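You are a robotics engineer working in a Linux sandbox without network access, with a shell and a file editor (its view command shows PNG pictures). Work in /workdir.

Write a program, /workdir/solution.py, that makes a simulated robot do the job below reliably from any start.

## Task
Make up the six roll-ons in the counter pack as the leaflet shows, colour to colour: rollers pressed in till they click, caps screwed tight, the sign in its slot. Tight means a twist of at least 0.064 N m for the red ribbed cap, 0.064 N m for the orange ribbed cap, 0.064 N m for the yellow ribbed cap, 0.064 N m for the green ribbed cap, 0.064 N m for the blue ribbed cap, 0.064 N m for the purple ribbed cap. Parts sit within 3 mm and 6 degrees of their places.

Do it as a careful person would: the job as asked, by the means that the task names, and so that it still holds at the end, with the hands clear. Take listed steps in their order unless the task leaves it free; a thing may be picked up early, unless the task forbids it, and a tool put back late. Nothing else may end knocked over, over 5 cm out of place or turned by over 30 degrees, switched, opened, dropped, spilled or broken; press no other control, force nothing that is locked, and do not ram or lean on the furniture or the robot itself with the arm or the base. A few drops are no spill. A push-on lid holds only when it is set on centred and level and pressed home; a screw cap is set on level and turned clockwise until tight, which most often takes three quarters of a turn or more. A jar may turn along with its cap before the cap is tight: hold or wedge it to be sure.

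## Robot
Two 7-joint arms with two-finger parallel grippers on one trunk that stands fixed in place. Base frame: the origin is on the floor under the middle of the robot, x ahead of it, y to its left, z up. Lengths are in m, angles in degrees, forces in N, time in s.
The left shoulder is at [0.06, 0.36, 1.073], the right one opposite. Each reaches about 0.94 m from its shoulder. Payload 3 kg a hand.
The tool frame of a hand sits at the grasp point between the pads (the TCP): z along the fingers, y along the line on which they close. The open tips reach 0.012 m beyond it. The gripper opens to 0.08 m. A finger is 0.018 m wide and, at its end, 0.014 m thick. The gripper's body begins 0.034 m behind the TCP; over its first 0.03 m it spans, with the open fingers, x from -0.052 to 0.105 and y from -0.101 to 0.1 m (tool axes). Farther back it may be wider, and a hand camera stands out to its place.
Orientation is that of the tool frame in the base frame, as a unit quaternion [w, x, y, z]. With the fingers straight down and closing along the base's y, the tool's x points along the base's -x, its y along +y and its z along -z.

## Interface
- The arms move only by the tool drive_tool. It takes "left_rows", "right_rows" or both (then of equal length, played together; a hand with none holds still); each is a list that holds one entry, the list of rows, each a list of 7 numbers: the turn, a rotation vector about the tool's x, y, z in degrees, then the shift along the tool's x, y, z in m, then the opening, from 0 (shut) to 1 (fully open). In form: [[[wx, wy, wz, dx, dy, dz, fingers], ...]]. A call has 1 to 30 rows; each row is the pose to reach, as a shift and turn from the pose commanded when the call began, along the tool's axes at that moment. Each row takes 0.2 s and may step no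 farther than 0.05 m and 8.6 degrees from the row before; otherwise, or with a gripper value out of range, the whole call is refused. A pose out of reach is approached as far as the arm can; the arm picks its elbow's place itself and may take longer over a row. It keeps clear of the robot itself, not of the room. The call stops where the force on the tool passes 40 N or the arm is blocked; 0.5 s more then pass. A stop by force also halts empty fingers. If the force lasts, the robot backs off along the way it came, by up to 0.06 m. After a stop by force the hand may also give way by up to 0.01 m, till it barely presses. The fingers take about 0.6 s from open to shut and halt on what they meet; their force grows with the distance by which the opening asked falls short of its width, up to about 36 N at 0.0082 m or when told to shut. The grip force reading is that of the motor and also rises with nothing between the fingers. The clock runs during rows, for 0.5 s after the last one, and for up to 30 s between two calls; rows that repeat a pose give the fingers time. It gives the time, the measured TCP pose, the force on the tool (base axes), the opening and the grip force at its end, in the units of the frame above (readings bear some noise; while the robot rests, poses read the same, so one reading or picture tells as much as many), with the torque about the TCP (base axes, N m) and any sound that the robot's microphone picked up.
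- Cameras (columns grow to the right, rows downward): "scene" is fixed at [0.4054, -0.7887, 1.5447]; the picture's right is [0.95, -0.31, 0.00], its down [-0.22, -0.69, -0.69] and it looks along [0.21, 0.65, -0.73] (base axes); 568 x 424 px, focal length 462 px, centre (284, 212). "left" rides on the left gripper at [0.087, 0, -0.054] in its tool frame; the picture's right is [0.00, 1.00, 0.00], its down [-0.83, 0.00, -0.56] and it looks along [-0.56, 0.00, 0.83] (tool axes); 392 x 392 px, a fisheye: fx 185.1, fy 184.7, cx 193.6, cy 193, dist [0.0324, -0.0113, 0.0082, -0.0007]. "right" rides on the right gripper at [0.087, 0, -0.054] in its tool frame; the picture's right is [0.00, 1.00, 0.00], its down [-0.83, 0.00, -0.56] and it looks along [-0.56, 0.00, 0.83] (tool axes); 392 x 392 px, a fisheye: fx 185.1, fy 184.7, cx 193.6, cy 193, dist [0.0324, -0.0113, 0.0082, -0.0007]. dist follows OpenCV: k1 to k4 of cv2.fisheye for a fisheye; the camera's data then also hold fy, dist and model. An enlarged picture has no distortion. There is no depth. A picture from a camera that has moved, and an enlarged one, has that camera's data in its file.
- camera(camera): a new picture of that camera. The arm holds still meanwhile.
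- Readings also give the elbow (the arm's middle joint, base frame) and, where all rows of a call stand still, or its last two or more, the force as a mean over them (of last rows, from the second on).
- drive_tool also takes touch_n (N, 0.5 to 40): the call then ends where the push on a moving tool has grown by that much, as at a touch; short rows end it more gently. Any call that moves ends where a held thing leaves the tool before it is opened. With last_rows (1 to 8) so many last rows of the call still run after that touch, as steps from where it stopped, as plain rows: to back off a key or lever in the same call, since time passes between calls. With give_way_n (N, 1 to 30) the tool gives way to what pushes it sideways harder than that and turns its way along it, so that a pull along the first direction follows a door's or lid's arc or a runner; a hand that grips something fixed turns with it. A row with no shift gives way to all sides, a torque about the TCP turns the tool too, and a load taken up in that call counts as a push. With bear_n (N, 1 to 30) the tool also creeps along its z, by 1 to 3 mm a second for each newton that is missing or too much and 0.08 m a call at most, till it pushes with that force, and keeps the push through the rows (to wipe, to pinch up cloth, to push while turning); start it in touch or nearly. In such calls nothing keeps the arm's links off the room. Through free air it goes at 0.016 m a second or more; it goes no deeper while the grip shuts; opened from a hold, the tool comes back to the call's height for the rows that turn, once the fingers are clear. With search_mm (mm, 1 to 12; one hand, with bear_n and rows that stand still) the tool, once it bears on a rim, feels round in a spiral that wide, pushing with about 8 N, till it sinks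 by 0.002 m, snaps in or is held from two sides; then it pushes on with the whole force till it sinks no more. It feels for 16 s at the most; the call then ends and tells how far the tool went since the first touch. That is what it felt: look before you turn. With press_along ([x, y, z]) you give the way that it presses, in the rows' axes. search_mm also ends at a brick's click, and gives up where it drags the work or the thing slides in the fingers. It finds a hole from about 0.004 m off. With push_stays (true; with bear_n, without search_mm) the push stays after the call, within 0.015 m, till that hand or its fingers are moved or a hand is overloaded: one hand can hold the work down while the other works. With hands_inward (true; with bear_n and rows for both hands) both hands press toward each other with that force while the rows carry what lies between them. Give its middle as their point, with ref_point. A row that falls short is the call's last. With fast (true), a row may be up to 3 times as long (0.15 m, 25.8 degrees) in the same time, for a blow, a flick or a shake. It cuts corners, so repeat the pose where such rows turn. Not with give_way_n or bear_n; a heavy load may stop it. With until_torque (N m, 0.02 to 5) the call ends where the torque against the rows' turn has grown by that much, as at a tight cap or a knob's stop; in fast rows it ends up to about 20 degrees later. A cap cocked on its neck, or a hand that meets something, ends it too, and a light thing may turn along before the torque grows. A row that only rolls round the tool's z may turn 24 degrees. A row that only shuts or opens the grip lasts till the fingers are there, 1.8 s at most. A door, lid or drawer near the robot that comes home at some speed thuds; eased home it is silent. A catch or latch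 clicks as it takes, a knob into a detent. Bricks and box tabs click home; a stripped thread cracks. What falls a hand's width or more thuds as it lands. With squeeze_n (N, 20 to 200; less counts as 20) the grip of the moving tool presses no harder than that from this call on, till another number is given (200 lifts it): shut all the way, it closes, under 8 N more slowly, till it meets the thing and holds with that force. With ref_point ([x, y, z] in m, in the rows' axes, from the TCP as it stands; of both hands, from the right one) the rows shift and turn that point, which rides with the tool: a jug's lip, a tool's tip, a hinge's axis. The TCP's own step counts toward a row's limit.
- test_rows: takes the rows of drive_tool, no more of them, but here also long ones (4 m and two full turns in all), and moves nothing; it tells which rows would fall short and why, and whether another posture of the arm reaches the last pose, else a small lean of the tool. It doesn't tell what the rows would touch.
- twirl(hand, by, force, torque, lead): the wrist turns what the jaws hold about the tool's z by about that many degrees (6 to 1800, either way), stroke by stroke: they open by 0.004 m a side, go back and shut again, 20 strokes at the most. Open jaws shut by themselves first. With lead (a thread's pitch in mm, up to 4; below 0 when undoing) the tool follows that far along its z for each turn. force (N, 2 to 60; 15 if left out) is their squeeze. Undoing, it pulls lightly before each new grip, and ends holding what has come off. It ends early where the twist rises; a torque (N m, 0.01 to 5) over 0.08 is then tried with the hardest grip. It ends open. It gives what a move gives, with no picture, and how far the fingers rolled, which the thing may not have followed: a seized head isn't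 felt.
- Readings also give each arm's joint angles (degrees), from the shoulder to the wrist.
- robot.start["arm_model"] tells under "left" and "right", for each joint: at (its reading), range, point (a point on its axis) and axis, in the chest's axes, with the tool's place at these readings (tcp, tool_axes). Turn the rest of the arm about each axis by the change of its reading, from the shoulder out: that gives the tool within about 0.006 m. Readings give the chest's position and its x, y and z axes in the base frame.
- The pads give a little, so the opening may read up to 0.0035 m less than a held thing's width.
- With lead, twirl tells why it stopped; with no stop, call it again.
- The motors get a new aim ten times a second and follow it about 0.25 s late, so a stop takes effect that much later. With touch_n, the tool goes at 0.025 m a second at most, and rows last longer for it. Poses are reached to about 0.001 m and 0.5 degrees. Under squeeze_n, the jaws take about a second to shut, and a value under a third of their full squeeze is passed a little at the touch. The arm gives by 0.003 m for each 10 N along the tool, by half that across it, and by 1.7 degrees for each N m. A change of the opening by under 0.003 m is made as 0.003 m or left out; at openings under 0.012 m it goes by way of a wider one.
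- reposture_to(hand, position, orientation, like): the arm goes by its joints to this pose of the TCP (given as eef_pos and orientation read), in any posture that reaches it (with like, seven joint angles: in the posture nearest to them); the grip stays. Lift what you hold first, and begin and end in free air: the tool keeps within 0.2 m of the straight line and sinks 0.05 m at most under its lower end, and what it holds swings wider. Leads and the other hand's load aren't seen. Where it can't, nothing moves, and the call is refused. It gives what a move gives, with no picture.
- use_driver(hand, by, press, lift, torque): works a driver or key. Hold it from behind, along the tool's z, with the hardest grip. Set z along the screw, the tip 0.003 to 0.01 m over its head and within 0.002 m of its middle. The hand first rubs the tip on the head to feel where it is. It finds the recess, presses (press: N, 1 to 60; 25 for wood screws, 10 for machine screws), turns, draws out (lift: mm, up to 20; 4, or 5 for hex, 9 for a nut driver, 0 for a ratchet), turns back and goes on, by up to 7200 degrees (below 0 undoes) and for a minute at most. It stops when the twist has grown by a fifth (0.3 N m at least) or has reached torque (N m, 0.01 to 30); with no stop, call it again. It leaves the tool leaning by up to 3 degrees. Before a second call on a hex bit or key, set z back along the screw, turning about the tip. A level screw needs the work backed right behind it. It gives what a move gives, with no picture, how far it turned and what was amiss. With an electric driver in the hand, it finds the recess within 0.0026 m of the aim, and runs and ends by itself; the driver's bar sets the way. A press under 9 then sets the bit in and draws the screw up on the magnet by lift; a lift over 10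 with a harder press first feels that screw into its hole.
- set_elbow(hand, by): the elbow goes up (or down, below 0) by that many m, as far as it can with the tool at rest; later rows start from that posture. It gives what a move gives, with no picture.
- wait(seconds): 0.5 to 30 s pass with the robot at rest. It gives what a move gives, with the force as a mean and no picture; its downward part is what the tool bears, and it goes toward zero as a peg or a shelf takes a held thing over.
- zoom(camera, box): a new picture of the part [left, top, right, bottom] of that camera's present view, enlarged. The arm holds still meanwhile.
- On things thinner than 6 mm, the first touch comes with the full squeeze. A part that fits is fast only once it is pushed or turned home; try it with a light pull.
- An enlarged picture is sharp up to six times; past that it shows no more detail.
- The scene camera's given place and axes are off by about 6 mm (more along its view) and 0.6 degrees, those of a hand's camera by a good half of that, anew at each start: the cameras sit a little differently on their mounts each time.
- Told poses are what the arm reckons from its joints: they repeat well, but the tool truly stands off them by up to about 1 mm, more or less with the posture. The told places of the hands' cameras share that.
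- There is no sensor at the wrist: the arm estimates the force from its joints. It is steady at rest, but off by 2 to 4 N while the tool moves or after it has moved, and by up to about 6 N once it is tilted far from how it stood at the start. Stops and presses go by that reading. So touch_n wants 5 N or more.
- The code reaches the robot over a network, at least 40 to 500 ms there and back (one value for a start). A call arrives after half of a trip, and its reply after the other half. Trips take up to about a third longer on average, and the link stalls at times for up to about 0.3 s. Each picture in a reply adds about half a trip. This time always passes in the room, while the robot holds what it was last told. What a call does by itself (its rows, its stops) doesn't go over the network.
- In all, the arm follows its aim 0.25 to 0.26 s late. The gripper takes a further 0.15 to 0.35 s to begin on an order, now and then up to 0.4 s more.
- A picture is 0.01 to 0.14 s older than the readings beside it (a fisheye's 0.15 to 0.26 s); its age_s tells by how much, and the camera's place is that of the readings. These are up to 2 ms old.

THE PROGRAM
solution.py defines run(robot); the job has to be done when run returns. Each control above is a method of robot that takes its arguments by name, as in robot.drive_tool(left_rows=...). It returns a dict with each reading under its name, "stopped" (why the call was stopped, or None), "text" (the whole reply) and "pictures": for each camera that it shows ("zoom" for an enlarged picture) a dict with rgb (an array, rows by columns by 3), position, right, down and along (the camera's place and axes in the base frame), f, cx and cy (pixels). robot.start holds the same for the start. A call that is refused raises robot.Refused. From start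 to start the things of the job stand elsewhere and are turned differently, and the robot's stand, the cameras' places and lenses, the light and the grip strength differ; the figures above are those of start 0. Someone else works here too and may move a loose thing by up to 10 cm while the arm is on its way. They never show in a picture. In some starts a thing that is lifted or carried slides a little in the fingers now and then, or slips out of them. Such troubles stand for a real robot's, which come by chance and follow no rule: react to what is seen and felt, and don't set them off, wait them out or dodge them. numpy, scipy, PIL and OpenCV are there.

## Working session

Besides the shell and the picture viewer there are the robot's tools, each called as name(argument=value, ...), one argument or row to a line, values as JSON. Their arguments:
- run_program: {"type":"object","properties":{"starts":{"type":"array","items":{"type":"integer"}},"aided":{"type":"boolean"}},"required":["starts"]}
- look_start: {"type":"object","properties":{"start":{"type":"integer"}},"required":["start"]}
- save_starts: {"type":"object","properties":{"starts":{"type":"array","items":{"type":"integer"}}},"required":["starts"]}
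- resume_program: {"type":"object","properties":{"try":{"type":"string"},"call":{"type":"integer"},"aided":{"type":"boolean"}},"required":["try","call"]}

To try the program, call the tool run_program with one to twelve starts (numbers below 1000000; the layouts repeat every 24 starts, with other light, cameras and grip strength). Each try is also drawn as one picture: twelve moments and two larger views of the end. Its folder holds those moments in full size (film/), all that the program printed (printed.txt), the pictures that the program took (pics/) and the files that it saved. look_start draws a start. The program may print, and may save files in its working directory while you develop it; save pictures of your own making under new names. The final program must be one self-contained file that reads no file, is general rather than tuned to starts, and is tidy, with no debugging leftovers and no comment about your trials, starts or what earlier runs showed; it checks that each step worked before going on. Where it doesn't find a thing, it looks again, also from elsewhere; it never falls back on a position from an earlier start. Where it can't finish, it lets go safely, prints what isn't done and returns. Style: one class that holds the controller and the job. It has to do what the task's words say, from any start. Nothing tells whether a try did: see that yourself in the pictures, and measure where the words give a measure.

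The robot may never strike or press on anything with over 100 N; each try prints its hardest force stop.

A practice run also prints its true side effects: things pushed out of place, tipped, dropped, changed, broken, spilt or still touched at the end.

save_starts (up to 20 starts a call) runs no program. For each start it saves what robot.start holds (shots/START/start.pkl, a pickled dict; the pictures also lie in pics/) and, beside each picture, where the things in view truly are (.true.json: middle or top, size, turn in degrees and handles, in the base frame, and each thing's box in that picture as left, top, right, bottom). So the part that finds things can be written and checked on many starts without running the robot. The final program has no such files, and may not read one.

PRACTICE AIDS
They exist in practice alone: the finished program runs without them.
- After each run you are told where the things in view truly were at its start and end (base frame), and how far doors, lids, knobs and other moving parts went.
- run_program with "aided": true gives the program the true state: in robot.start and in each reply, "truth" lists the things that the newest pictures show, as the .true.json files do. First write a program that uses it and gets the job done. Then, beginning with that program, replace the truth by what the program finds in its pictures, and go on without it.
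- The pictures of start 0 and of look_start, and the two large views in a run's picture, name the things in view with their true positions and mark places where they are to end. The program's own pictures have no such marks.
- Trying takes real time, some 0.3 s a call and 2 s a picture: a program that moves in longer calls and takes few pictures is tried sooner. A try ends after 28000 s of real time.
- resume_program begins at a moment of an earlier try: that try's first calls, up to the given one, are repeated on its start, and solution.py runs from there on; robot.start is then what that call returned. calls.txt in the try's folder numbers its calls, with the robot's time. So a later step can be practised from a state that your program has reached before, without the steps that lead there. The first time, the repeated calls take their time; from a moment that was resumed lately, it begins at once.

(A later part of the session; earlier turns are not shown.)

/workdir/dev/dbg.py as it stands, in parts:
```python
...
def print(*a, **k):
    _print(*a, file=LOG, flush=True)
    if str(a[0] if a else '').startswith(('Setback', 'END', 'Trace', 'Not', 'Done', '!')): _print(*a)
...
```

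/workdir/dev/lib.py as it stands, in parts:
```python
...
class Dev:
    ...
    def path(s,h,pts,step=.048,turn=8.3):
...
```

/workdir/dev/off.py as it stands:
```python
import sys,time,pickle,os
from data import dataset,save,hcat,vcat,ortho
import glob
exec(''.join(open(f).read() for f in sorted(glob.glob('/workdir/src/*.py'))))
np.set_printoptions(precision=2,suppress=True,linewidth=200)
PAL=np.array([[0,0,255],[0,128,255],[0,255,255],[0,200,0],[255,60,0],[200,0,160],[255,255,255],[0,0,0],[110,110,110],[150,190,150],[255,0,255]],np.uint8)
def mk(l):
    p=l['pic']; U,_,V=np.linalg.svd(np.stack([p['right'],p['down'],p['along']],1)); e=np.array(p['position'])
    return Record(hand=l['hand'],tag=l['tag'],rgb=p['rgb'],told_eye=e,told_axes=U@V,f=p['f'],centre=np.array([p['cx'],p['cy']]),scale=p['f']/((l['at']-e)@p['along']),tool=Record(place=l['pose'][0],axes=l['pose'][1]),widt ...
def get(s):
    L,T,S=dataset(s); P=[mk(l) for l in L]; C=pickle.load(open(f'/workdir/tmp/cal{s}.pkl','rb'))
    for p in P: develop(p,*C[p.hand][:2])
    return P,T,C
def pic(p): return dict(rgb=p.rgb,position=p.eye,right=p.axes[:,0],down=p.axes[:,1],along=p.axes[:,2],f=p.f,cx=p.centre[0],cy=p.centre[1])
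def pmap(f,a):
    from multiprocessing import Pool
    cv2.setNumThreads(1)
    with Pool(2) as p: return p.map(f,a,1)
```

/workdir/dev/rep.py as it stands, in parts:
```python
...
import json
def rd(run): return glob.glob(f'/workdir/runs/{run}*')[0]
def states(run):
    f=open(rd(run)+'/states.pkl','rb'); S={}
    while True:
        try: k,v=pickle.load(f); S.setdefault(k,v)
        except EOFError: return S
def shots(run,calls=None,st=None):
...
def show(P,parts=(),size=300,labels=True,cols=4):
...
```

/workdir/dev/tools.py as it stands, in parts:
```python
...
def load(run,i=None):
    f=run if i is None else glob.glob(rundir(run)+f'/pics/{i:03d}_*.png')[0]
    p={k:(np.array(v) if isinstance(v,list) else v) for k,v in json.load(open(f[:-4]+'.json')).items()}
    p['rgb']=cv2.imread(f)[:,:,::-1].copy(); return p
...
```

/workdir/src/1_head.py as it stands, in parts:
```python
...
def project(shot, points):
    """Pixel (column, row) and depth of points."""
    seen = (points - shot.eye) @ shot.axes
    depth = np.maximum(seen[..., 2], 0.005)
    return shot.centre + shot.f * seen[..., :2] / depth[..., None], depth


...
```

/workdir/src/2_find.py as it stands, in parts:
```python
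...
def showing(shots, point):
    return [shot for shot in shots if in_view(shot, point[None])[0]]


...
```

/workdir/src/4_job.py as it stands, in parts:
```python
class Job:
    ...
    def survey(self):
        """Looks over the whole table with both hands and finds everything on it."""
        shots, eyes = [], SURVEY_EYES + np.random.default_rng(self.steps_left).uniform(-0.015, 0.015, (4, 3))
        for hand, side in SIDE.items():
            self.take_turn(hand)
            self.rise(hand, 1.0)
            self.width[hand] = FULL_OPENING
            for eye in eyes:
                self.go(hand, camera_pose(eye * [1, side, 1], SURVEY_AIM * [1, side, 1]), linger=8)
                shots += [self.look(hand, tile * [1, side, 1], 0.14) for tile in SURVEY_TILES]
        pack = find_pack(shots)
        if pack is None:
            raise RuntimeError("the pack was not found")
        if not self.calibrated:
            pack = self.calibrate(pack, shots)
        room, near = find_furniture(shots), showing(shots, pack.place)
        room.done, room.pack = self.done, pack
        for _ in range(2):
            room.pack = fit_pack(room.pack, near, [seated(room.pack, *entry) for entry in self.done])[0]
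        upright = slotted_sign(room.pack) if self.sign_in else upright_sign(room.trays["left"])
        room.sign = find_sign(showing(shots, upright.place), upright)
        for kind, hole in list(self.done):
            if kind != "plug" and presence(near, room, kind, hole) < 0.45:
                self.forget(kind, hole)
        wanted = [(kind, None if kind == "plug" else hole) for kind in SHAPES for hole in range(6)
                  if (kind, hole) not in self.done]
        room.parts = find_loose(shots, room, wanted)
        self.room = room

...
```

run_program(
  starts=[0,1,2,3,5,6],
  aided=true,
)

```text
start 0: the program ran to its end; ended at 4461 s after 2494 calls; force stops 0; side effects: none; picture: runs/039_start0/film.png
truly, at the start (base frame, m): counter pack middle [0.683, -0.066, 0.755], turned 71.0 degrees; red slim bottle middle [0.76, 0.17, 0.756], turned 178.0 degrees; orange slim bottle middle [0.611, 0.29, 0.778], turned -165.0 degrees; yellow slim bottle middle [0.762, 0.333, 0.778], turned 135.0 degrees; green slim bottle middle [0.607, 0.369, 0.778], turned 92.0 degrees; blue slim bottle middle [0.546, 0.139, 0.772], turned 137.0 degrees; purple slim bottle middle [0.721, 0.117, 0.757], turned -21.0 degrees; black sign middle [0.813, 0.26, 0.805], turned -89.0 degrees; roller plug middle [0.594, -0.32, 0.753], turned 84.0 degrees; red ribbed cap middle [0.579, -0.462, 0.756], turned -164.0 degrees; roller plug middle [0.826, -0.223, 0.747], turned 122.0 degrees; orange ribbed cap middle [0.731, -0.475, 0.757], turned -111.0 degrees; roller plug middle [0.545, -0.249, 0.747], turned 64.0 degrees; yellow ribbed cap middle [0.659, -0.223, 0.75], turned 170.0 degrees; roller plug middle [0.676, -0.274, 0.753], turned -108.0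 degrees; green ribbed cap middle [0.811, -0.516, 0.75], turned 95.0 degrees
truly, at the end (base frame, m): counter pack middle [0.666, -0.05, 0.755], turned 71.0 degrees; red slim bottle middle [0.632, -0.103, 0.778], turned -98.0 degrees; orange slim bottle middle [0.653, -0.045, 0.778], turned 2.0 degrees; yellow slim bottle middle [0.673, 0.013, 0.778], turned 169.0 degrees; green slim bottle middle [0.678, -0.12, 0.778], turned -56.0 degrees; blue slim bottle middle [0.699, -0.061, 0.778], turned 5.0 degrees; purple slim bottle middle [0.72, -0.003, 0.778], turned -117.0 degrees; black sign middle [0.801, 0.258, 0.805], turned -90.0 degrees; roller plug middle [0.653, -0.045, 0.813], turned 117.0 degrees; red ribbed cap middle [0.632, -0.103, 0.814], turned 7.0 degrees; orange ribbed cap middle [0.653, -0.045, 0.814], turned 17.0 degrees; roller plug middle [0.699, -0.061, 0.813], turned 80.0 degrees; yellow ribbed cap middle [0.673, 0.014, 0.814], turned 19.0 degrees; roller plug middle [0.72, -0.003, 0.813], turned -12.0 degrees; green ribbed cap middle [0.678, -0.12, 0.82], turned -11.0 degrees; roller plug middle [0.632, -0.103, 0.813], turned 16.0 degrees
Setback: there is no place to press on what has to slide.
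Setback: there is no place to press on what has to slide.
Setback: there is no place to press on what has to slide.
Setback: there is no place to press on what has to slide.
Setback: there is no place to press on what has to slide.
Setback: there is no place to press on what has to slide.
Setback: there is no place to press on what has to slide.
Setback: there is no place to press on what has to slide.
Setback: there is no place to press on what has to slide.
Setback: there is no place to press on what has to slide.
Setback: there is no place to press on what has to slide.
Setback: there is no place to press on what has to slide.
Setback: there is no place to press on what has to slide.
Setback: there is no place to press on what has to slide.
Setback: there is no place to press on what has to slide.
Setback: there is no place to press on what has to slide.
Setback: there is no place to press on what has to slide.
Setback: there is no place to press on what has to slide.
Setback: there is no place to press on what has to slide.
Setback: there is no place to press on what has to slide.
Setback: there is no place to press on what has to slide.
Not done: green cap, sign.
END 2494 calls t 4461.2 cpu 232 done 18 fast 11 sign False

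start 1: the program ran to its end; ended at 6233 s after 2421 calls; force stops 0; side effects: none; picture: runs/039_start1/film.png
truly, at the start (base frame, m): counter pack middle [0.8, 0.139, 0.755], turned 72.0 degrees; red slim bottle middle [0.913, 0.488, 0.772], turned 129.0 degrees; orange slim bottle middle [0.596, 0.434, 0.772], turned -155.0 degrees; yellow slim bottle middle [0.626, 0.351, 0.756], turned 2.0 degrees; green slim bottle middle [0.655, 0.413, 0.778], turned 123.0 degrees; blue slim bottle middle [0.739, 0.335, 0.778], turned 81.0 degrees; purple slim bottle middle [0.659, 0.374, 0.778], turned -56.0 degrees; black sign middle [0.851, 0.435, 0.805], turned -90.0 degrees; roller plug middle [0.83, -0.224, 0.753], turned 71.0 degrees; red ribbed cap middle [0.586, -0.045, 0.75], turned -110.0 degrees; roller plug middle [0.678, -0.29, 0.753], turned 4.0 degrees; orange ribbed cap middle [0.805, -0.084, 0.757], turned -175.0 degrees; roller plug middle [0.693, -0.075, 0.753], turned 91.0 degrees; yellow ribbed cap middle [0.764, -0.213, 0.757], turned 180.0 degrees; roller plug middle [0.907, -0.247, 0.747], turned 5.0 degrees; green ribbed cap middle [0.762, -0.324, 0.75], turned -58.0 degrees
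truly, at the end (base frame, m): counter pack middle [0.669, 0.083, 0.755], turned 71.0 degrees; red slim bottle middle [0.913, 0.488, 0.772], turned 129.0 degrees; orange slim bottle middle [0.656, 0.087, 0.778], turned 55.0 degrees; yellow slim bottle middle [0.713, 0.24, 0.75], turned -60.0 degrees; green slim bottle middle [0.684, 0.012, 0.778], turned 10.0 degrees; blue slim bottle middle [0.703, 0.072, 0.778], turned 60.0 degrees; purple slim bottle middle [0.724, 0.13, 0.778], turned -176.0 degrees; black sign middle [0.851, 0.435, 0.805], turned -90.0 degrees; roller plug middle [0.83, -0.224, 0.753], turned 71.0 degrees; red ribbed cap middle [0.586, -0.045, 0.75], turned -110.0 degrees; roller plug middle [0.678, -0.29, 0.753], turned 4.0 degrees; orange ribbed cap middle [0.805, -0.084, 0.757], turned -175.0 degrees; roller plug middle [0.693, -0.075, 0.753], turned 91.0 degrees; yellow ribbed cap middle [0.764, -0.213, 0.757], turned 180.0 degrees; roller plug middle [0.907, -0.247, 0.747], turned 5.0 degrees; green ribbed cap middle [0.762, -0.324, 0.75], turned -58.0 degrees
Not done: red bottle, yellow bottle, red plug, orange plug, yellow plug, green plug, blue plug, purple plug, red cap, orange cap, yellow cap, green cap, blue cap, purple cap, sign.
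END 2421 calls t 6232.7 cpu 1851 done 4 fast 0 sign False

start 2: the program ran to its end; ended at 3098 s after 1474 calls; force stops 0; side effects: none; picture: runs/039_start2/film.png
truly, at the start (base frame, m): counter pack middle [0.72, 0.092, 0.755], turned -76.0 degrees; red slim bottle middle [0.589, 0.484, 0.778], turned -121.0 degrees; orange slim bottle middle [0.62, 0.289, 0.778], turned 27.0 degrees; yellow slim bottle middle [0.771, 0.531, 0.756], turned 103.0 degrees; green slim bottle middle [0.624, 0.357, 0.778], turned -88.0 degrees; blue slim bottle middle [0.767, 0.337, 0.778], turned 40.0 degrees; purple slim bottle middle [0.61, 0.333, 0.765], turned -25.0 degrees; black sign middle [0.788, 0.433, 0.805], turned -78.0 degrees; roller plug middle [0.802, -0.264, 0.753], turned 101.0 degrees; red ribbed cap middle [0.725, -0.197, 0.757], turned 12.0 degrees; roller plug middle [0.607, -0.386, 0.747], turned -172.0 degrees; orange ribbed cap middle [0.679, -0.334, 0.757], turned -146.0 degrees; roller plug middle [0.825, -0.321, 0.753], turned -178.0 degrees; yellow ribbed cap middle [0.923, -0.166, 0.75], turned -151.0 degrees; roller plug middle [0.595, -0.127, 0.753], turned -177.0 degrees; green ribbed cap middle [0.545, -0.244, 0.75], turned -126.0 degrees
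truly, at the end (base frame, m): counter pack middle [0.678, 0.042, 0.755], turned -74.0 degrees; red slim bottle middle [0.674, 0.105, 0.778], turned 91.0 degrees; orange slim bottle middle [0.692, 0.046, 0.778], turned -86.0 degrees; yellow slim bottle middle [0.709, -0.014, 0.778], turned 103.0 degrees; green slim bottle middle [0.626, 0.091, 0.778], turned 128.0 degrees; blue slim bottle middle [0.644, 0.032, 0.778], turned 70.0 degrees; purple slim bottle middle [0.661, -0.028, 0.778], turned 163.0 degrees; black sign middle [0.727, 0.055, 0.807], turned -74.0 degrees; red ribbed cap middle [0.674, 0.105, 0.814], turned 55.0 degrees; roller plug middle [0.661, -0.028, 0.813], turned -172.0 degrees; orange ribbed cap middle [0.692, 0.046, 0.814], turned 24.0 degrees; yellow ribbed cap middle [0.709, -0.014, 0.814], turned 46.0 degrees; roller plug middle [0.626, 0.091, 0.813], turned 18.0 degrees; green ribbed cap middle [0.626, 0.091, 0.814], turned -39.0 degrees; roller plug middle [0.644, 0.032, 0.813], turned -31.0 degrees; blue ribbed cap middle [0.644, 0.032, 0.814], turned -32.0 degrees
!  sight pack err [-0.3 -0.5] -0.3 moved [0.8 0.5] 0.1 HELD plug [-0.4 -0.3 -3.4] tilt 3 (est 0)
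Setback: the fingers met something beside the cap.
Done.
END 1474 calls t 3098.3 cpu 152 done 18 fast 12 sign True

start 3: the program ran to its end; ended at 6149 s after 3771 calls; force stops 1, the hardest at 40 N; side effects: none; picture: runs/039_start3/film.png
truly, at the start (base frame, m): counter pack middle [0.729, 0.082, 0.755], turned -102.0 degrees; red slim bottle middle [0.804, 0.493, 0.778], turned -17.0 degrees; orange slim bottle middle [0.834, 0.337, 0.778], turned 11.0 degrees; green slim bottle middle [0.833, 0.553, 0.756], turned -84.0 degrees; blue slim bottle middle [0.717, 0.249, 0.772], turned 171.0 degrees; purple slim bottle middle [0.766, 0.3, 0.782], turned 27.0 degrees; black sign middle [0.841, 0.436, 0.805], turned -84.0 degrees; roller plug middle [0.602, -0.258, 0.747], turned -52.0 degrees; red ribbed cap middle [0.927, -0.361, 0.75], turned -5.0 degrees; roller plug middle [0.753, -0.114, 0.753], turned -138.0 degrees; orange ribbed cap middle [0.79, -0.206, 0.757], turned -102.0 degrees; roller plug middle [0.665, -0.315, 0.753], turned 12.0 degrees; yellow ribbed cap middle [0.719, -0.065, 0.75], turned 34.0 degrees; roller plug middle [0.819, -0.124, 0.753], turned -79.0 degrees; green ribbed cap middle [0.651, -0.135, 0.757], turned -151.0 degrees; roller plug middle [0.913, -0.226, 0.747], turned -75.0 degrees
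truly, at the end (base frame, m): counter pack middle [0.65, 0.072, 0.755], turned -102.0 degrees; red slim bottle middle [0.677, 0.13, 0.778], turned 138.0 degrees; orange slim bottle middle [0.663, 0.07, 0.778], turned 161.0 degrees; yellow slim bottle middle [0.832, 0.372, 0.756], turned 6.0 degrees; green slim bottle middle [0.627, 0.14, 0.778], turned -116.0 degrees; blue slim bottle middle [0.614, 0.08, 0.778], turned 20.0 degrees; purple slim bottle middle [0.602, 0.019, 0.778], turned -129.0 degrees; black sign middle [0.788, 0.431, 0.805], turned -84.0 degrees; roller plug middle [0.602, -0.258, 0.747], turned -52.0 degrees; red ribbed cap middle [0.927, -0.361, 0.75], turned -5.0 degrees; roller plug middle [0.753, -0.114, 0.753], turned -138.0 degrees; orange ribbed cap middle [0.79, -0.206, 0.757], turned -102.0 degrees; roller plug middle [0.665, -0.315, 0.753], turned 12.0 degrees; yellow ribbed cap middle [0.719, -0.065, 0.75], turned 34.0 degrees; roller plug middle [0.819, -0.124, 0.753], turned -79.0 degrees; green ribbed cap middle [0.651, -0.135, 0.757], turned -151.0 degrees
Setback: there is no way to grasp a bottle.
Setback: there is no way to grasp a bottle.
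Setback: there is no way to grasp a bottle.
Setback: there is no way to grasp a bottle.
Setback: there is no way to grasp a bottle.
Setback: there is no way to grasp a bottle.
Setback: there is no way to grasp a bottle.
Setback: there is no way to grasp a bottle.
Setback: there is no way to grasp a bottle.
Setback: there is no way to grasp a bottle.
Setback: there is no way to grasp a bottle.
Setback: there is no way to grasp a bottle.
Setback: there is no way to grasp a bottle.
Setback: there is no way to grasp a bottle.
Setback: there is no way to grasp a bottle.
Setback: there is no way to grasp a bottle.
Setback: there is no way to grasp a bottle.
Setback: there is no way to grasp a bottle.
Setback: there is no way to grasp a bottle.
Setback: there is no way to grasp a bottle.
Not done: yellow bottle, red plug, orange plug, yellow plug, green plug, blue plug, purple plug, red cap, orange cap, yellow cap, green cap, blue cap, purple cap, sign.
END 3771 calls t 6149.3 cpu 1729 done 5 fast 0 sign False

start 5: the program ran to its end; ended at 1545 s after 835 calls; force stops 2, the hardest at 40 N; side effects: ro cap green is still touched; picture: runs/039_start5/film.png
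truly, at the start (base frame, m): counter pack middle [0.648, 0.12, 0.755], turned 166.0 degrees; red slim bottle middle [0.649, 0.31, 0.75], turned -14.0 degrees; orange slim bottle middle [0.728, 0.286, 0.772], turned -41.0 degrees; yellow slim bottle middle [0.607, 0.417, 0.756], turned -17.0 degrees; green slim bottle middle [0.891, 0.393, 0.75], turned -105.0 degrees; blue slim bottle middle [0.651, 0.542, 0.778], turned 43.0 degrees; purple slim bottle middle [0.641, 0.462, 0.778], turned 46.0 degrees; black sign middle [0.82, 0.445, 0.805], turned -104.0 degrees; roller plug middle [0.725, -0.064, 0.753], turned -62.0 degrees; red ribbed cap middle [0.861, -0.267, 0.751], turned -24.0 degrees; roller plug middle [0.644, -0.03, 0.747], turned 141.0 degrees; orange ribbed cap middle [0.595, -0.082, 0.756], turned -9.0 degrees; yellow ribbed cap middle [0.754, -0.215, 0.757], turned -116.0 degrees; roller plug middle [0.902, -0.194, 0.747], turned 17.0 degrees; green ribbed cap middle [0.816, -0.15, 0.757], turned 107.0 degrees; roller plug middle [0.568, -0.027, 0.747], turned -53.0 degrees
truly, at the end (base frame, m): counter pack middle [0.631, 0.058, 0.755], turned 166.0 degrees; red slim bottle middle [0.688, 0.029, 0.778], turned -101.0 degrees; orange slim bottle middle [0.627, 0.044, 0.778], turned 169.0 degrees; yellow slim bottle middle [0.568, 0.059, 0.778], turned 87.0 degrees; green slim bottle middle [0.7, 0.077, 0.778], turned 110.0 degrees; blue slim bottle middle [0.64, 0.093, 0.778], turned -107.0 degrees; purple slim bottle middle [0.58, 0.108, 0.778], turned -104.0 degrees; black sign middle [0.756, 0.463, 0.805], turned -104.0 degrees; roller plug middle [0.725, -0.064, 0.753], turned -62.0 degrees; red ribbed cap middle [0.861, -0.267,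 0.751], turned -24.0 degrees; orange ribbed cap middle [0.595, -0.082, 0.756], turned -9.0 degrees; roller plug middle [0.763, -0.06, 0.753], turned -176.0 degrees; yellow ribbed cap middle [0.754, -0.215, 0.757], turned -116.0 degrees; roller plug middle [0.902, -0.194, 0.747], turned 17.0 degrees; green ribbed cap middle [0.816, -0.151, 0.793], turned 107.0 degrees; roller plug middle [0.568, -0.027, 0.747], turned -53.0 degrees
Setback: a bottle was not found.
Setback: there is no room to set the bottle down.
Setback: there is no room to set the bottle down.
Setback: there is no room to set the bottle down.
Setback: there is no room to set the bottle down.
Setback: there is no room to set the bottle down.
Setback: there is no room to set the bottle down.
Setback: there is no room to set the bottle down.
Setback: there is no room to set the bottle down.
Setback: there is no room to set the bottle down.
Setback: there is no room to set the bottle down.
Setback: there is no room to set the bottle down.
Setback: there is no room to set the bottle down.
Setback: there is no room to set the bottle down.
Setback: there is no room to set the bottle down.
Setback: there is no room to set the bottle down.
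Setback: there is no room to set the bottle down.
Setback: there is no room to set the bottle down.
Setback: there is no room to set the bottle down.
Setback: there is no room to set the bottle down.
Setback: there is no room to set the bottle down.
Setback: there is no room to set the bottle down.
Setback: there is no room to set the bottle down.
Setback: there is no room to set the bottle down.
Setback: there is no room to set the bottle down.
Setback: there is no room to set the bottle down.
Setback: there is no room to set the bottle down.
Setback: there is no room to set the bottle down.
Setback: there is no room to set the bottle down.
Setback: there is no room to set the bottle down.
Not done: green bottle, purple bottle, red plug, orange plug, yellow plug, green plug, blue plug, purple plug, red cap, orange cap, yellow cap, green cap, blue cap, purple cap, sign.
END 835 calls t 1545.0 cpu 232 done 4 fast 0 sign False

start 6: the program ran to its end; ended at 5436 s after 2870 calls; force stops 0; side effects: none; picture: runs/039_start6/film.png
truly, at the start (base frame, m): counter pack middle [0.814, 0.097, 0.755], turned 147.0 degrees; red slim bottle middle [0.811, 0.377, 0.778], turned 23.0 degrees; orange slim bottle middle [0.642, 0.428, 0.778], turned -108.0 degrees; yellow slim bottle middle [0.707, 0.237, 0.75], turned 171.0 degrees; green slim bottle middle [0.628, 0.361, 0.778], turned -59.0 degrees; blue slim bottle middle [0.776, 0.29, 0.778], turned 56.0 degrees; purple slim bottle middle [0.651, 0.319, 0.778], turned -105.0 degrees; black sign middle [0.857, 0.387, 0.805], turned -98.0 degrees; roller plug middle [0.744, -0.117, 0.747], turned -25.0 degrees; red ribbed cap middle [0.782, -0.293, 0.757], turned -57.0 degrees; roller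 plug middle [0.74, -0.418, 0.747], turned 96.0 degrees; orange ribbed cap middle [0.636, -0.28, 0.757], turned 167.0 degrees; roller plug middle [0.841, -0.225, 0.753], turned -64.0 degrees; yellow ribbed cap middle [0.649, -0.337, 0.757], turned 146.0 degrees; roller plug middle [0.776, -0.17, 0.753], turned -88.0 degrees; green ribbed cap middle [0.859, -0.333, 0.757], turned -135.0 degrees
truly, at the end (base frame, m): counter pack middle [0.681, 0.013, 0.755], turned 154.0 degrees; red slim bottle middle [0.731, -0.027, 0.778], turned -136.0 degrees; orange slim bottle middle [0.676, 0.0, 0.778], turned 120.0 degrees; yellow slim bottle middle [0.62, 0.027, 0.778], turned 165.0 degrees; green slim bottle middle [0.657, 0.23, 0.75], turned 141.0 degrees; blue slim bottle middle [0.697, 0.045, 0.778], turned -34.0 degrees; purple slim bottle middle [0.642, 0.072, 0.778], turned 112.0 degrees; black sign middle [0.844, 0.39, 0.805], turned -98.0 degrees; roller plug middle [0.676, 0.0, 0.813], turned -129.0 degrees; red ribbed cap middle [0.731, -0.027, 0.814], turned -36.0 degrees; roller plug middle [0.731, -0.027, 0.813], turned -69.0 degrees; orange ribbed cap middle [0.676, 0.0, 0.814], turned -95.0 degrees; roller plug middle [0.62, 0.027, 0.813], turned -3.0 degrees; yellow ribbed cap middle [0.62, 0.027, 0.814], turned -6.0 degrees; roller plug middle [0.635, 0.203, 0.75], turned 141.0 degrees; green ribbed cap middle [0.634, 0.202, 0.75], turned -39.0 degrees
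!  sight pack err [-0.3 -0.7] -0.6 moved [0.2 0.1] 0.1 HELD plug [ 1.4 -0.3  3. ] tilt 2 (est 0)
Setback: the plug slipped out of the fingers.
Setback: a bottle was not found.
Setback: the fingers met something beside the bottle.
Setback: the fingers met something beside the bottle.
Setback: the fingers met something beside the bottle.
Setback: a bottle was not found.
Setback: the fingers met something beside the bottle.
Setback: a bottle was not found.
Setback: the fingers met something beside the bottle.
Setback: the fingers met something beside the bottle.
Setback: a bottle was not found.
Setback: the fingers met something beside the bottle.
Setback: a bottle was not found.
Setback: the fingers met something beside the bottle.
Setback: a bottle was not found.
Setback: the fingers met something beside the bottle.
Setback: the fingers met something beside the bottle.
Setback: the fingers met something beside the bottle.
Setback: the grip on the bottle reads 0.0 mm.
Not done: green bottle, green plug, green cap, sign.
END 2870 calls t 5436.3 cpu 476 done 15 fast 10 sign False
```

```bash
cd /workdir; cat > dev/lg.sh <<'E'
#!/bin/bash
# lg.sh run from to : compact log between call numbers
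python3 - "$@" <<'P'
import sys,re,glob
run,a,b=sys.argv[1],int(sys.argv[2]),int(sys.argv[3]); n=0; skip=sys.argv[4] if len(sys.argv)>4 else 'presence'
for l in open(glob.glob(f'/workdir/runs/{run}*')[0]+'/log.txt'):
    m=re.search(r'\[(\d+)[\] ]',l[:16])
    if m: n=int(m.group(1))
    if a<=n<=b and not re.search(skip,l): print(re.sub(r' F\[.*?\]| c\d+ q\S+(?=\])| mount.*','',l.rstrip())[:200])
P
E
chmod +x dev/lg.sh; for s in 0 1 3 5 6; do echo "== $s"; grep -n -m1 -B7 "Setback" runs/039_start$s/log.txt | cut -c1-150; done; echo; dev/lg.sh 039_start1 0 420 'presence|touch|grip|sight|INSP'
```

```text
== 0
326-*[1201 t2774 c128 q18,-4] hand_over right
327-  touch [1212] short 1.0 z 839.5 F[ 0.2  0.2 -2.8]
328-  grip 19.9 F[ 3.5 -0.8 -2.9]
329-*[1220 t2816 c129 q29,-1] put_in left 3
330-  sight pack err [-0.2 -0.3] 0.3 moved [ 0.9 -0.6] -0.0 HELD cap [ 0.  -0.2 -0.8] tilt 1 (est 0)
331-  touch [1226] short 7.2 z 834.2 F[ 0.6 -1.3 -2. ]
332-[1229 t2837 c130 q-11,-1] slide   [-10.  10.   0.] 
333:Setback: there is no place to press on what has to slide.
== 1
== 3
472-  presence bottle5 0.84
473-  presence bottle1 0.89
474-  presence bottle0 0.79
475-  presence bottle3 0.62
476-  survey pack err [0.5 0.4] -0.1 sign True b2:81 c0:85 c5:82 c1:82 c3:72 p:70 c4:68 c2:63 p:60 p:58 p:58 p:58 p:54 mount [-2.8  0.1  2.8  0.4  0. 
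477-*[2503 t4260 c1260 q13,23] advance bottle
478-[2503 t4260 c1262 q13,23] make_room  -99
479:Setback: there is no way to grasp a bottle.
== 5
150-*[721 t1346 c204 q-0,15] put_in right 3
151-  sight pack err [0.7 0.3] 0.1 moved [-0.1  0.5] 0.1 HELD bottle [-1.3 -0.2  1.5] tilt 0 (est 0)
152-  touch [726] short 32.0 z 816.0 F[-2.3 -1.   0.9]
153-   [727] the right tool went since the first touch: [-0.0004, -0.0008, -0.0221] | stopped in row 2 (right hand): it sank and bears again, or is he
154-  bear [727] 10 search at [699.2  76.4 793.6] F[-0.9 -0.4  1. ] op 19.0
155-  touch [728] short 9.6 z 793.6 F[-0.7 -0.4  1.1]
156-*[731 t1368 c204 q-0,-17] advance bottle
157:Setback: a bottle was not found.
== 6
212-*[777 t1586 c113 q22,16] advance plug
213-  INSP plug q0.71 vote 1.00 err None no truth
214-[781 t1612 c115 q22,22] pick right fetch m-1.3 plugNone [ 864.9 -117.7  747.2] yaw113 lean30
215-  touch [787] short 0.9 z 757.0 F[-0.2 -3.5 -1.3]
216-  grip 20.5 F[-0.1 -3.3 -1.2]
217-[789 t1627 c115 q22,11] set_down right
218-   [791] stopped in row 16 (right hand): the held thing left the tool; the commanded pose is now the measured one
219:Setback: the plug slipped out of the fingers.

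*[0 t0] free_hands
[4 t8] survey
  survey pack err [ 0.6 -0.3] 0.1 sign True b4:82 b5:75 b1:75 b0:74 b2:66 b3:56 c4:74 c5:72 c1:69 c0:69 c2:66 c3:66 p:63 p:61 p:59 p:59 p:54 p:53
[97 t152] slide   [-140.  -60.    0.]
  bear [102] 14  at [624.4  91.3 781.7] op 71.9
[103 t198] seek_pack left
*[108 t207] advance bottle
[112 t218] pick left direct m1.0 bottle1 [595.7 433.4 772. ] yaw37 lean0
*[120 t233] put_in left 1
*[129 t254] advance bottle
[133 t266] pick left direct m1.0 bottle3 [654.4 412.6 778. ] yaw85 lean0
*[141 t281] put_in left 3
  bear [149] 10 search at [684.   13.9 791.7] op 19.1
*[153 t307] advance bottle
[157 t319] pick left direct m1.0 bottle5 [658.3 373.8 778. ] yaw44 lean0
*[165 t334] put_in left 5
*[174 t354] advance bottle
[179 t368] pick left direct m1.0 bottle4 [738.5 334.9 778. ] yaw47 lean0
*[187 t384] put_in left 4
  bear [195] 10 search at [702.2  72.6 793.1] op 19.1
*[199 t423] advance bottle
[204 t436] pick left fetch m-0.3 bottle2 [625.1 351.6 755.9] yaw-42 lean12
[213 t452] set_down left
*[220 t478] advance bottle
[224 t489] pick left fetch m1.0 bottle2 [711.8 241.2 749.9] yaw-95 lean0
[233 t505] set_down left
*[240 t534] advance bottle
[244 t545] pick left fetch m1.0 bottle2 [712.5 238.9 749.9] yaw86 lean0
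[253 t561] set_down left
*[259 t584] advance bottle
[263 t594] pick left fetch m1.0 bottle2 [711.8 240.5 749.9] yaw86 lean0
[272 t610] set_down left
*[278 t633] advance bottle
[282 t643] pick left fetch m1.0 bottle2 [710.8 241.5 749.9] yaw-95 lean0
[291 t663] set_down left
*[298 t691] advance bottle
[302 t702] pick left fetch m1.0 bottle2 [712.7 240.5 749.9] yaw-95 lean0
[309 t714] set_down left
*[316 t742] advance bottle
[320 t752] pick left fetch m1.0 bottle2 [711.7 239.7 749.9] yaw86 lean0
[329 t768] set_down left
*[335 t790] advance bottle
[339 t801] pick left fetch m1.0 bottle2 [711.  240.3 749.9] yaw86 lean0
[348 t816] set_down left
*[354 t842] advance bottle
[358 t852] pick left fetch m1.0 bottle2 [710.5 241.3 749.9] yaw85 lean0
[367 t868] set_down left
*[373 t892] advance bottle
[377 t902] pick left fetch m1.0 bottle2 [712.4 239.8 749.9] yaw86 lean0
[386 t918] set_down left
*[392 t944] advance bottle
[396 t954] pick left fetch m1.0 bottle2 [712.9 239.5 749.9] yaw86 lean0
[405 t970] set_down left
*[411 t993] advance bottle
[415 t1004] pick left fetch m1.0 bottle2 [711.5 240.  749.9] yaw85 lean0
```

```bash
cd /workdir; echo == 3; dev/lg.sh 039_start3 90 620 'presence|grip|sight|INSP' | grep -v "^  touch.*short [0-9]\.[0-9] " | head -70; echo; grep -c "slide_tray" runs/039_start3/log.txt;  grep "slide_tray" runs/039_start3/log.txt | head -8
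```

```text
== 3
[97 t155] slide   [-80. -10.   0.]
  bear [102] 14  at [638.6  73.3 782.2] op 72.2
[103 t202] seek_pack left
*[108 t211] advance bottle
[112 t221] pick left direct m1.0 bottle4 [716.9 249.  772. ] yaw55 lean0
*[120 t236] put_in left 4
*[129 t257] advance bottle
[133 t267] pick left direct m1.0 bottle5 [766.1 299.9 782.1] yaw-114 lean1
*[141 t282] put_in left 5
*[151 t306] advance bottle
[156 t319] pick left direct m0.2 bottle1 [833.8 336.7 778. ] yaw-103 lean12
*[165 t335] put_in left 1
  touch [172] short 10.0 z 799.0
*[175 t357] advance bottle
[180 t375] pick left direct m-1.0 bottle0 [803.7 492.6 778. ] yaw-130 lean24
*[187 t389] put_in left 0
*[198 t414] advance bottle
[198 t414] make_room  -3.9333333333333336
*[198 t414] slide_tray left [-89.5  -9.4   0. ]
[198 t414] slide   [-89.5  -9.4   0. ]
  bear [204] 14  at [611.7 413.6 758.5] op 71.8
[205 t447] survey
  survey pack err [0.5 0.2] -0.1 sign True b2:86 c5:84 c0:83 c1:81 b3:60 p:74 c3:72 c4:72 p:63 c2:62 p:58 p:56 p:55 p:54
*[265 t510] advance bottle
[265 t510] make_room  -3.7611772560796615
*[265 t510] slide_tray left [-89.5  -9.4   0. ]
[265 t510] slide   [-89.5  -9.4   0. ]
  bear [272] 14  at [597.4 411.2 758. ] op 72.0
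[273 t561] survey
  survey pack err [0.5 0.2] -0.1 sign True b2:80 c0:85 c1:84 c5:83 b3:62 c4:71 p:70 c3:69 c2:63 p:62 p:57 p:56 p:56 p:56
*[333 t624] advance bottle
[333 t624] make_room  -3.4146240617367094
*[333 t624] slide_tray left [-89.5  -9.4   0. ]
[333 t624] slide   [-89.5  -9.4   0. ]
  bear [339] 14  at [581.6 411.6 759.2] op 72.0
[340 t674] survey
  survey pack err [0.4 0.2] -0.1 sign True b2:79 c0:86 b3:66 c5:81 c1:79 c3:73 p:71 c4:68 c2:62 p:61 p:60 p:57 p:56 p:55
*[401 t739] advance bottle
[401 t739] make_room  -3.0574214354860656
*[401 t739] slide_tray left [-69.6  -7.3   0. ]
[401 t739] slide   [-69.6  -7.3   0. ]
  bear [408] 14  at [586.6 410.6 758.2] op 71.8
[409 t790] survey
  survey pack err [0.7 0.3] -0.1 sign True b2:79 c0:87 b3:66 c1:85 c5:83 p:72 c4:71 c3:66 c2:63 p:62 p:59 p:57 p:56 p:55
*[469 t852] advance bottle
[469 t852] make_room  -3.079085250520696
*[469 t852] slide_tray left [-69.6  -7.3   0. ]
[469 t852] slide   [-69.6  -7.3   0. ]
  bear [475] 14  at [588.3 411.  758.3] op 72.0
[476 t902] survey
  survey pack err [0.6 0.2] -0.1 sign True b2:82 c1:85 b3:65 c0:83 c5:79 p:74 c4:72 c3:67 p:63 p:61 p:60 c2:59 p:57 p:54
*[537 t966] advance bottle
[537 t966] make_room  -3.242419771558456
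*[537 t966] slide_tray left [-69.6  -7.3   0. ]
[537 t966] slide   [-69.6  -7.3   0. ]
   [543] stopped in row 24 (left hand): the force on the tool passed its limit at 40 N (the readings are from after the stop); the commanded pose is now the measured one
  bear [543] 14  at [610.6 413.6 758.3] op 72.0
[544 t1015] survey
  survey pack err [0.5 0.2] -0.1 sign True b2:78 c0:85 b3:65 c5:84 c1:82 c3:72 p:71 c4:69 c2:63 p:63 p:61 p:61 p:57 p:57
*[604 t1076] advance bottle
[604 t1076] make_room  -3.223442988864968
*[604 t1076] slide_tray left [-69.6  -7.3   0. ]
[604 t1076] slide   [-69.6  -7.3   0. ]
  bear [610] 14  at [586.9 410.2 758.2] op 72.0
[611 t1126] survey
  survey pack err [0.4 0.2] -0.1 sign True b2:79 c0:88 b3:65 c5:84 c1:78 c3:74 p:73 c4:66 c2:63 p:61 p:59 p:55 p:55 p:54

34
*[198 t414 c72 q-3,18] slide_tray left [-89.5  -9.4   0. ]
*[265 t510 c110 q2,50] slide_tray left [-89.5  -9.4   0. ]
*[333 t624 c153 q18,27] slide_tray left [-89.5  -9.4   0. ]
*[401 t739 c201 q-1,53] slide_tray left [-69.6  -7.3   0. ]
*[469 t852 c252 q16,28] slide_tray left [-69.6  -7.3   0. ]
*[537 t966 c300 q-1,57] slide_tray left [-69.6  -7.3   0. ]
*[604 t1076 c345 q16,28] slide_tray left [-69.6  -7.3   0. ]
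*[672 t1190 c391 q-1,53] slide_tray left [-69.6  -7.3   0. ]
```

```bash
cd /workdir; echo == 5; dev/lg.sh 039_start5 90 840 'grip|sight|touch.*short 0|free_hands|room to set|set_down right$' | head -120 | cut -c1-180
```

```text
== 5
[99 t164] slide   [-20. -60.   0.]
  touch [102] short 6.5 z 782.4
  bear [104] 14  at [631.2  69.4 782.3] op 71.7
[105 t213] seek_pack left
*[110 t222] advance bottle
  INSP bottle q0.82 vote 1.00 err [ 0.  -0.2  0.1] tilt 90 (est 90)
[114 t235] pick left hand over m-0.7 bottle2 [607.  417.2 755.9] yaw114 lean10
*[121 t247] hand_over left
*[138 t291] put_in right 2
  touch [144] short 8.8 z 792.8
*[147 t312] advance bottle
  INSP bottle q0.81 vote 1.00 err [-0.7  0.2  0. ] tilt 0 (est 0)
[154 t331] pick left direct m1.0 bottle5 [641.7 461.8 778. ] yaw35 lean0
*[162 t347] put_in left 5
  touch [168] short 30.9 z 814.9
   [169] the left tool went since the first touch: [0.0, -0.0009, -0.0221] | stopped in row 2 (left hand): it sank and bears again, or is held from two sides; the commanded pose is
  bear [169] 10 search at [577.9 109.1 792.3] op 19.0
  touch [170] short 8.3 z 792.3
*[173 t371] advance bottle
  INSP bottle q0.89 vote 1.00 err [ 0.2 -0.2  0. ] tilt 0 (est 0)
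[178 t386] pick left direct m1.0 bottle4 [650.8 542.2 778. ] yaw28 lean0
*[186 t401] put_in left 4
  touch [192] short 8.1 z 792.1
*[195 t423] advance bottle
  INSP bottle q0.88 vote 1.00 err [ 0.3 -0.3  0. ] tilt 0 (est 0)
[200 t437] pick left direct m1.0 bottle1 [727.7 286.3 772. ] yaw51 lean0
*[208 t453] put_in left 1
  touch [214] short 7.7 z 791.7
*[217 t475] advance bottle
  INSP bottle q0.73 vote 1.00 err [-0.   0.8  0.1] tilt 90 (est 90)
[222 t485] pick left hand over m1.0 bottle0 [649.  309.2 749.9] yaw-55 lean0
  touch [229] short 1.0 z 753.3
*[231 t500] hand_over left
*[250 t539] put_in right 0
  touch [256] short 30.5 z 814.5
   [257] the right tool went since the first touch: [0.0005, -0.0005, -0.0225] | stopped in row 2 (right hand): it sank and bears again, or is held from two sides; the commanded po
  bear [257] 10 search at [686.2  29.3 791.8] op 19.0
  touch [258] short 7.8 z 791.8
*[261 t564] advance bottle
[261 t564] make_room  -99
*[261 t564] slide_tray left [-87.2  22.3   0. ]
[261 t564] slide   [-87.2  22.3   0. ]
  touch [267] short 8.6 z 780.6
  bear [269] 14  at [590.2 504.7 758.9] op 72.4
[270 t591] survey
  presence bottle2 1.00
  presence bottle5 0.37
  presence bottle4 0.68
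  presence bottle1 0.96
  presence bottle0 0.84
  survey pack err [0.5 0.8] 0.2 sign True c0:87 c2:86 b3:63 p:80 c3:78 c4:77 c5:71 c1:70 p:67 p:59 p:56 p:51 p:49
*[330 t656] advance bottle
[330 t656] make_room  -99
*[330 t656] slide_tray left [-87.3  21.8   0. ]
[330 t656] slide   [-87.3  21.8   0. ]
  touch [334] short 8.3 z 780.3
  bear [336] 14  at [574.9 507.6 758.5] op 72.1
[337 t702] survey
  presence bottle2 1.00
  presence bottle4 0.63
  presence bottle1 0.96
  presence bottle0 0.88
  survey pack err [0.6 0.6] 0.2 sign True c2:87 b3:66 c0:85 c4:80 p:80 c3:77 c1:73 c5:70 p:65 p:61 p:59 p:53 p:51
*[398 t770] advance bottle
[398 t770] make_room  -99
*[398 t770] slide_tray left [-87.5  21.3   0. ]
[398 t770] slide   [-87.5  21.3   0. ]
  touch [403] short 8.8 z 780.7
  bear [405] 14  at [560.4 512.8 758.2] op 72.1
[406 t814] survey
  presence bottle2 1.00
  presence bottle4 0.71
  presence bottle1 0.95
  presence bottle0 0.90
  survey pack err [0.6 0.6] 0.2 sign True b3:66 c0:86 c2:85 p:76 c4:75 c3:75 c1:70 c5:69 p:68 p:65 p:59 p:56 p:52
*[466 t878] advance bottle
[466 t878] make_room  -2.6138696336960106
*[466 t878] slide_tray left [-87.3  21.8   0. ]
[466 t878] slide   [-87.3  21.8   0. ]
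  touch [470] short 8.0 z 780.0
  bear [472] 14  at [546.3 515.9 758.3] op 72.1
[473 t924] survey
  presence bottle2 1.00
  presence bottle4 0.73
  presence bottle1 0.92
  presence bottle0 0.85
  survey pack err [0.6 0.7] 0.2 sign True c0:87 c2:85 b3:64 p:78 c3:78 c4:75 p:73 c5:69 c1:68 p:67 p:59 p:58 p:51
*[534 t991] advance bottle
[534 t991] make_room  -2.611239612543817
*[534 t991] slide_tray left [-80.1  50.9   0. ]
[534 t991] slide   [-80.1  50.9   0. ]
  touch [539] short 8.3 z 780.3
   [540] stopped in row 23 (left hand): the force on the tool passed its limit at 40 N (the readings are from after the stop); the commanded pose is now the measured one
  bear [540] 14  at [571.  525.5 758.6] op 72.1
[541 t1035] survey
  presence bottle2 1.00
  presence bottle4 0.68
  presence bottle1 0.98
  presence bottle0 0.88
  survey pack err [0.7 0.6] 0.2 sign True b3:67 c2:86 c0:81 p:79 c4:77 c3:73 c1:72 c5:71 p:66 p:58 p:58 p:52 p:50
*[601 t1099] advance bottle
[601 t1099] make_room  -2.6123659351612343
*[601 t1099] slide_tray left [-80.1  50.9   0. ]
[601 t1099] slide   [-80.1  50.9   0. ]
  touch [605] short 8.4 z 780.4
   [606] stopped in row 26 (left hand): the force on the tool passed its limit at 40 N (the readings are from after the stop); the commanded pose is now the measured one
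  bear [606] 14  at [561.5 531.8 758.6] op 72.1
[607 t1142] survey
  presence bottle2 1.00
  presence bottle4 0.69
  presence bottle1 0.94
  presence bottle0 0.87
  survey pack err [0.6 0.8] 0.2 sign True c0:89 b3:67 c2:86 p:79 c4:77 c3:77 c1:71 c5:69 p:66 p:63 p:61 p:59 p:52
*[668 t1208] advance bottle
  INSP bottle q0.74 vote 1.00 err [-0.1  0.4  0.1] tilt 90 (est 90)
[674 t1246] pick left fetch m-2.1 bottle3 [891.1 392.6 749.9] yaw27 lean10
[683 t1262] set_down left
*[690 t1276] advance bottle
  INSP bottle q0.70 vote 1.00 err [-0.1 -0.2  0.1] tilt 90 (est 90)
[694 t1286] pick left hand over m1.0 bottle3 [782.1 260.2 749.9] yaw53 lean0
```

```bash
cd /workdir; cat > dev/tr.py <<'E'
import sys,pickle,glob
run,name=sys.argv[1:3]
f=open(glob.glob(f'/workdir/runs/{run}*')[0]+'/shots.pkl','rb'); last=None; ln=0
while True:
    try: n,d,m,w,T=pickle.load(f)
    except EOFError: break
    y=[(t['centre'],t['tilt'],t['yaw']) for t in T if name in t['name']]
    if y:
        if last is None or max(abs(a-b) for a,b in zip(y[0][0],last[0][0]))>.004: print(ln,'->',n,d['hand'],y)
        last=y; ln=n
E
python3 dev/tr.py 039_start6 "green slim"; dev/lg.sh 039_start6 780 1500 | grep -A30 "put_in.* 3$" | tail -34; echo; dev/lg.sh 039_start2 0 2000 | grep -B3 Setback
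```

```text
0 -> 6 left [([0.628, 0.361, 0.778], 0, -59.0)]
121 -> 128 left [([0.758, 0.025, 0.868], 1, 112.0)]
128 -> 139 left [([0.756, 0.025, 0.778], 0, 112.0)]
965 -> 1016 right [([0.681, 0.129, 0.75], 90, 54.0)]
2843 -> 2855 left [([0.657, 0.23, 0.75], 90, 141.0)]
*[954 t1958] put_in left 3
  sight pack err [-1.  -0.7] -0.5 moved [0.3 0.1] 0.0 HELD cap [1.1 0.5 0.3] tilt 0 (est 0)
  touch [960] short 8.6 z 835.6
*[963 t1979] secure cap 3
  sight pack err [-0.9 -0.5] -0.5 moved [-0.1 -0.2] -0.0
  grip 20.5
  bear [972] 12  at [757.8  25.2 825.7] op 20.5
  grip 20.5
  bear [982] 12  at [757.7  25.3 823.6] op 20.5
  grip 20.5
  bear [992] 12  at [758.3  25.2 821.4] op 20.5
  touch [1000] short 5.8 z 840.3
  grip 20.5
  bear [1009] 30  at [760.2  24.7 819.1] op 20.1
*[1012 t2104] advance cap
   [1014] heard: thud
  INSP cap q0.96 vote -0.14 err [-0.4  0.9  0.5] tilt 90 (est 90)
[1018 t2126] pick right fetch m1.0 cap0 [ 739.4 -297.9  756.5] yaw-16 lean0
  touch [1024] short 0.6 z 760.6
  grip 19.5
[1026 t2141] set_down right
  touch [1029] short 0.2 z 760.1
*[1032 t2151] advance cap
  INSP cap q0.88 vote 0.13 err [-0.5  0.4 -0.5] tilt 90 (est 90)
[1036 t2162] pick right hand over m0.6 cap0 [ 752.5 -304.4  756.5] yaw131 lean0
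  touch [1042] short 0.5 z 760.1
  grip 19.5
*[1044 t2176] hand_over right
  touch [1053] short 0.3 z 873.3
  grip 19.8
*[1061 t2217] put_in left 0

  INSP cap q0.89 vote -0.13 err [0.5 0.6 0.5] tilt 90 (est 90)
[1106 t2412] pick right hand over m-1.5 cap0 [ 724.5 -197.6  756.5] yaw44 lean0
  touch [1110] short 9.8 z 769.8
Setback: the fingers met something beside the cap.
```

```bash
cd /workdir/dev; cat > /tmp/t.py <<'E'
import sys; sys.path.insert(0,'/workdir/dev')
from rep import *
S=states('039_start5'); st=S[330]; room=st['room']
P=showing(shots('039_start5',range(271,331)),room.pack.place); print(len(P))
for p in P:
    u=project(p,room.pack.place+[0,0,.02])[0].astype(int); r=int(p.scale*.1)
    pad=lambda a:np.pad(a,[(400,400),(400,400)]+[(0,0)]*(a.ndim-2))[u[1]-r+400:u[1]+r+400,u[0]-r+400:u[0]+r+400]
    p.rgb=pad(p.rgb); p.labels=pad(p.labels)
show(P[::2][:6],size=300,cols=6)
E
python3 /tmp/t.py
```

```text
8
```

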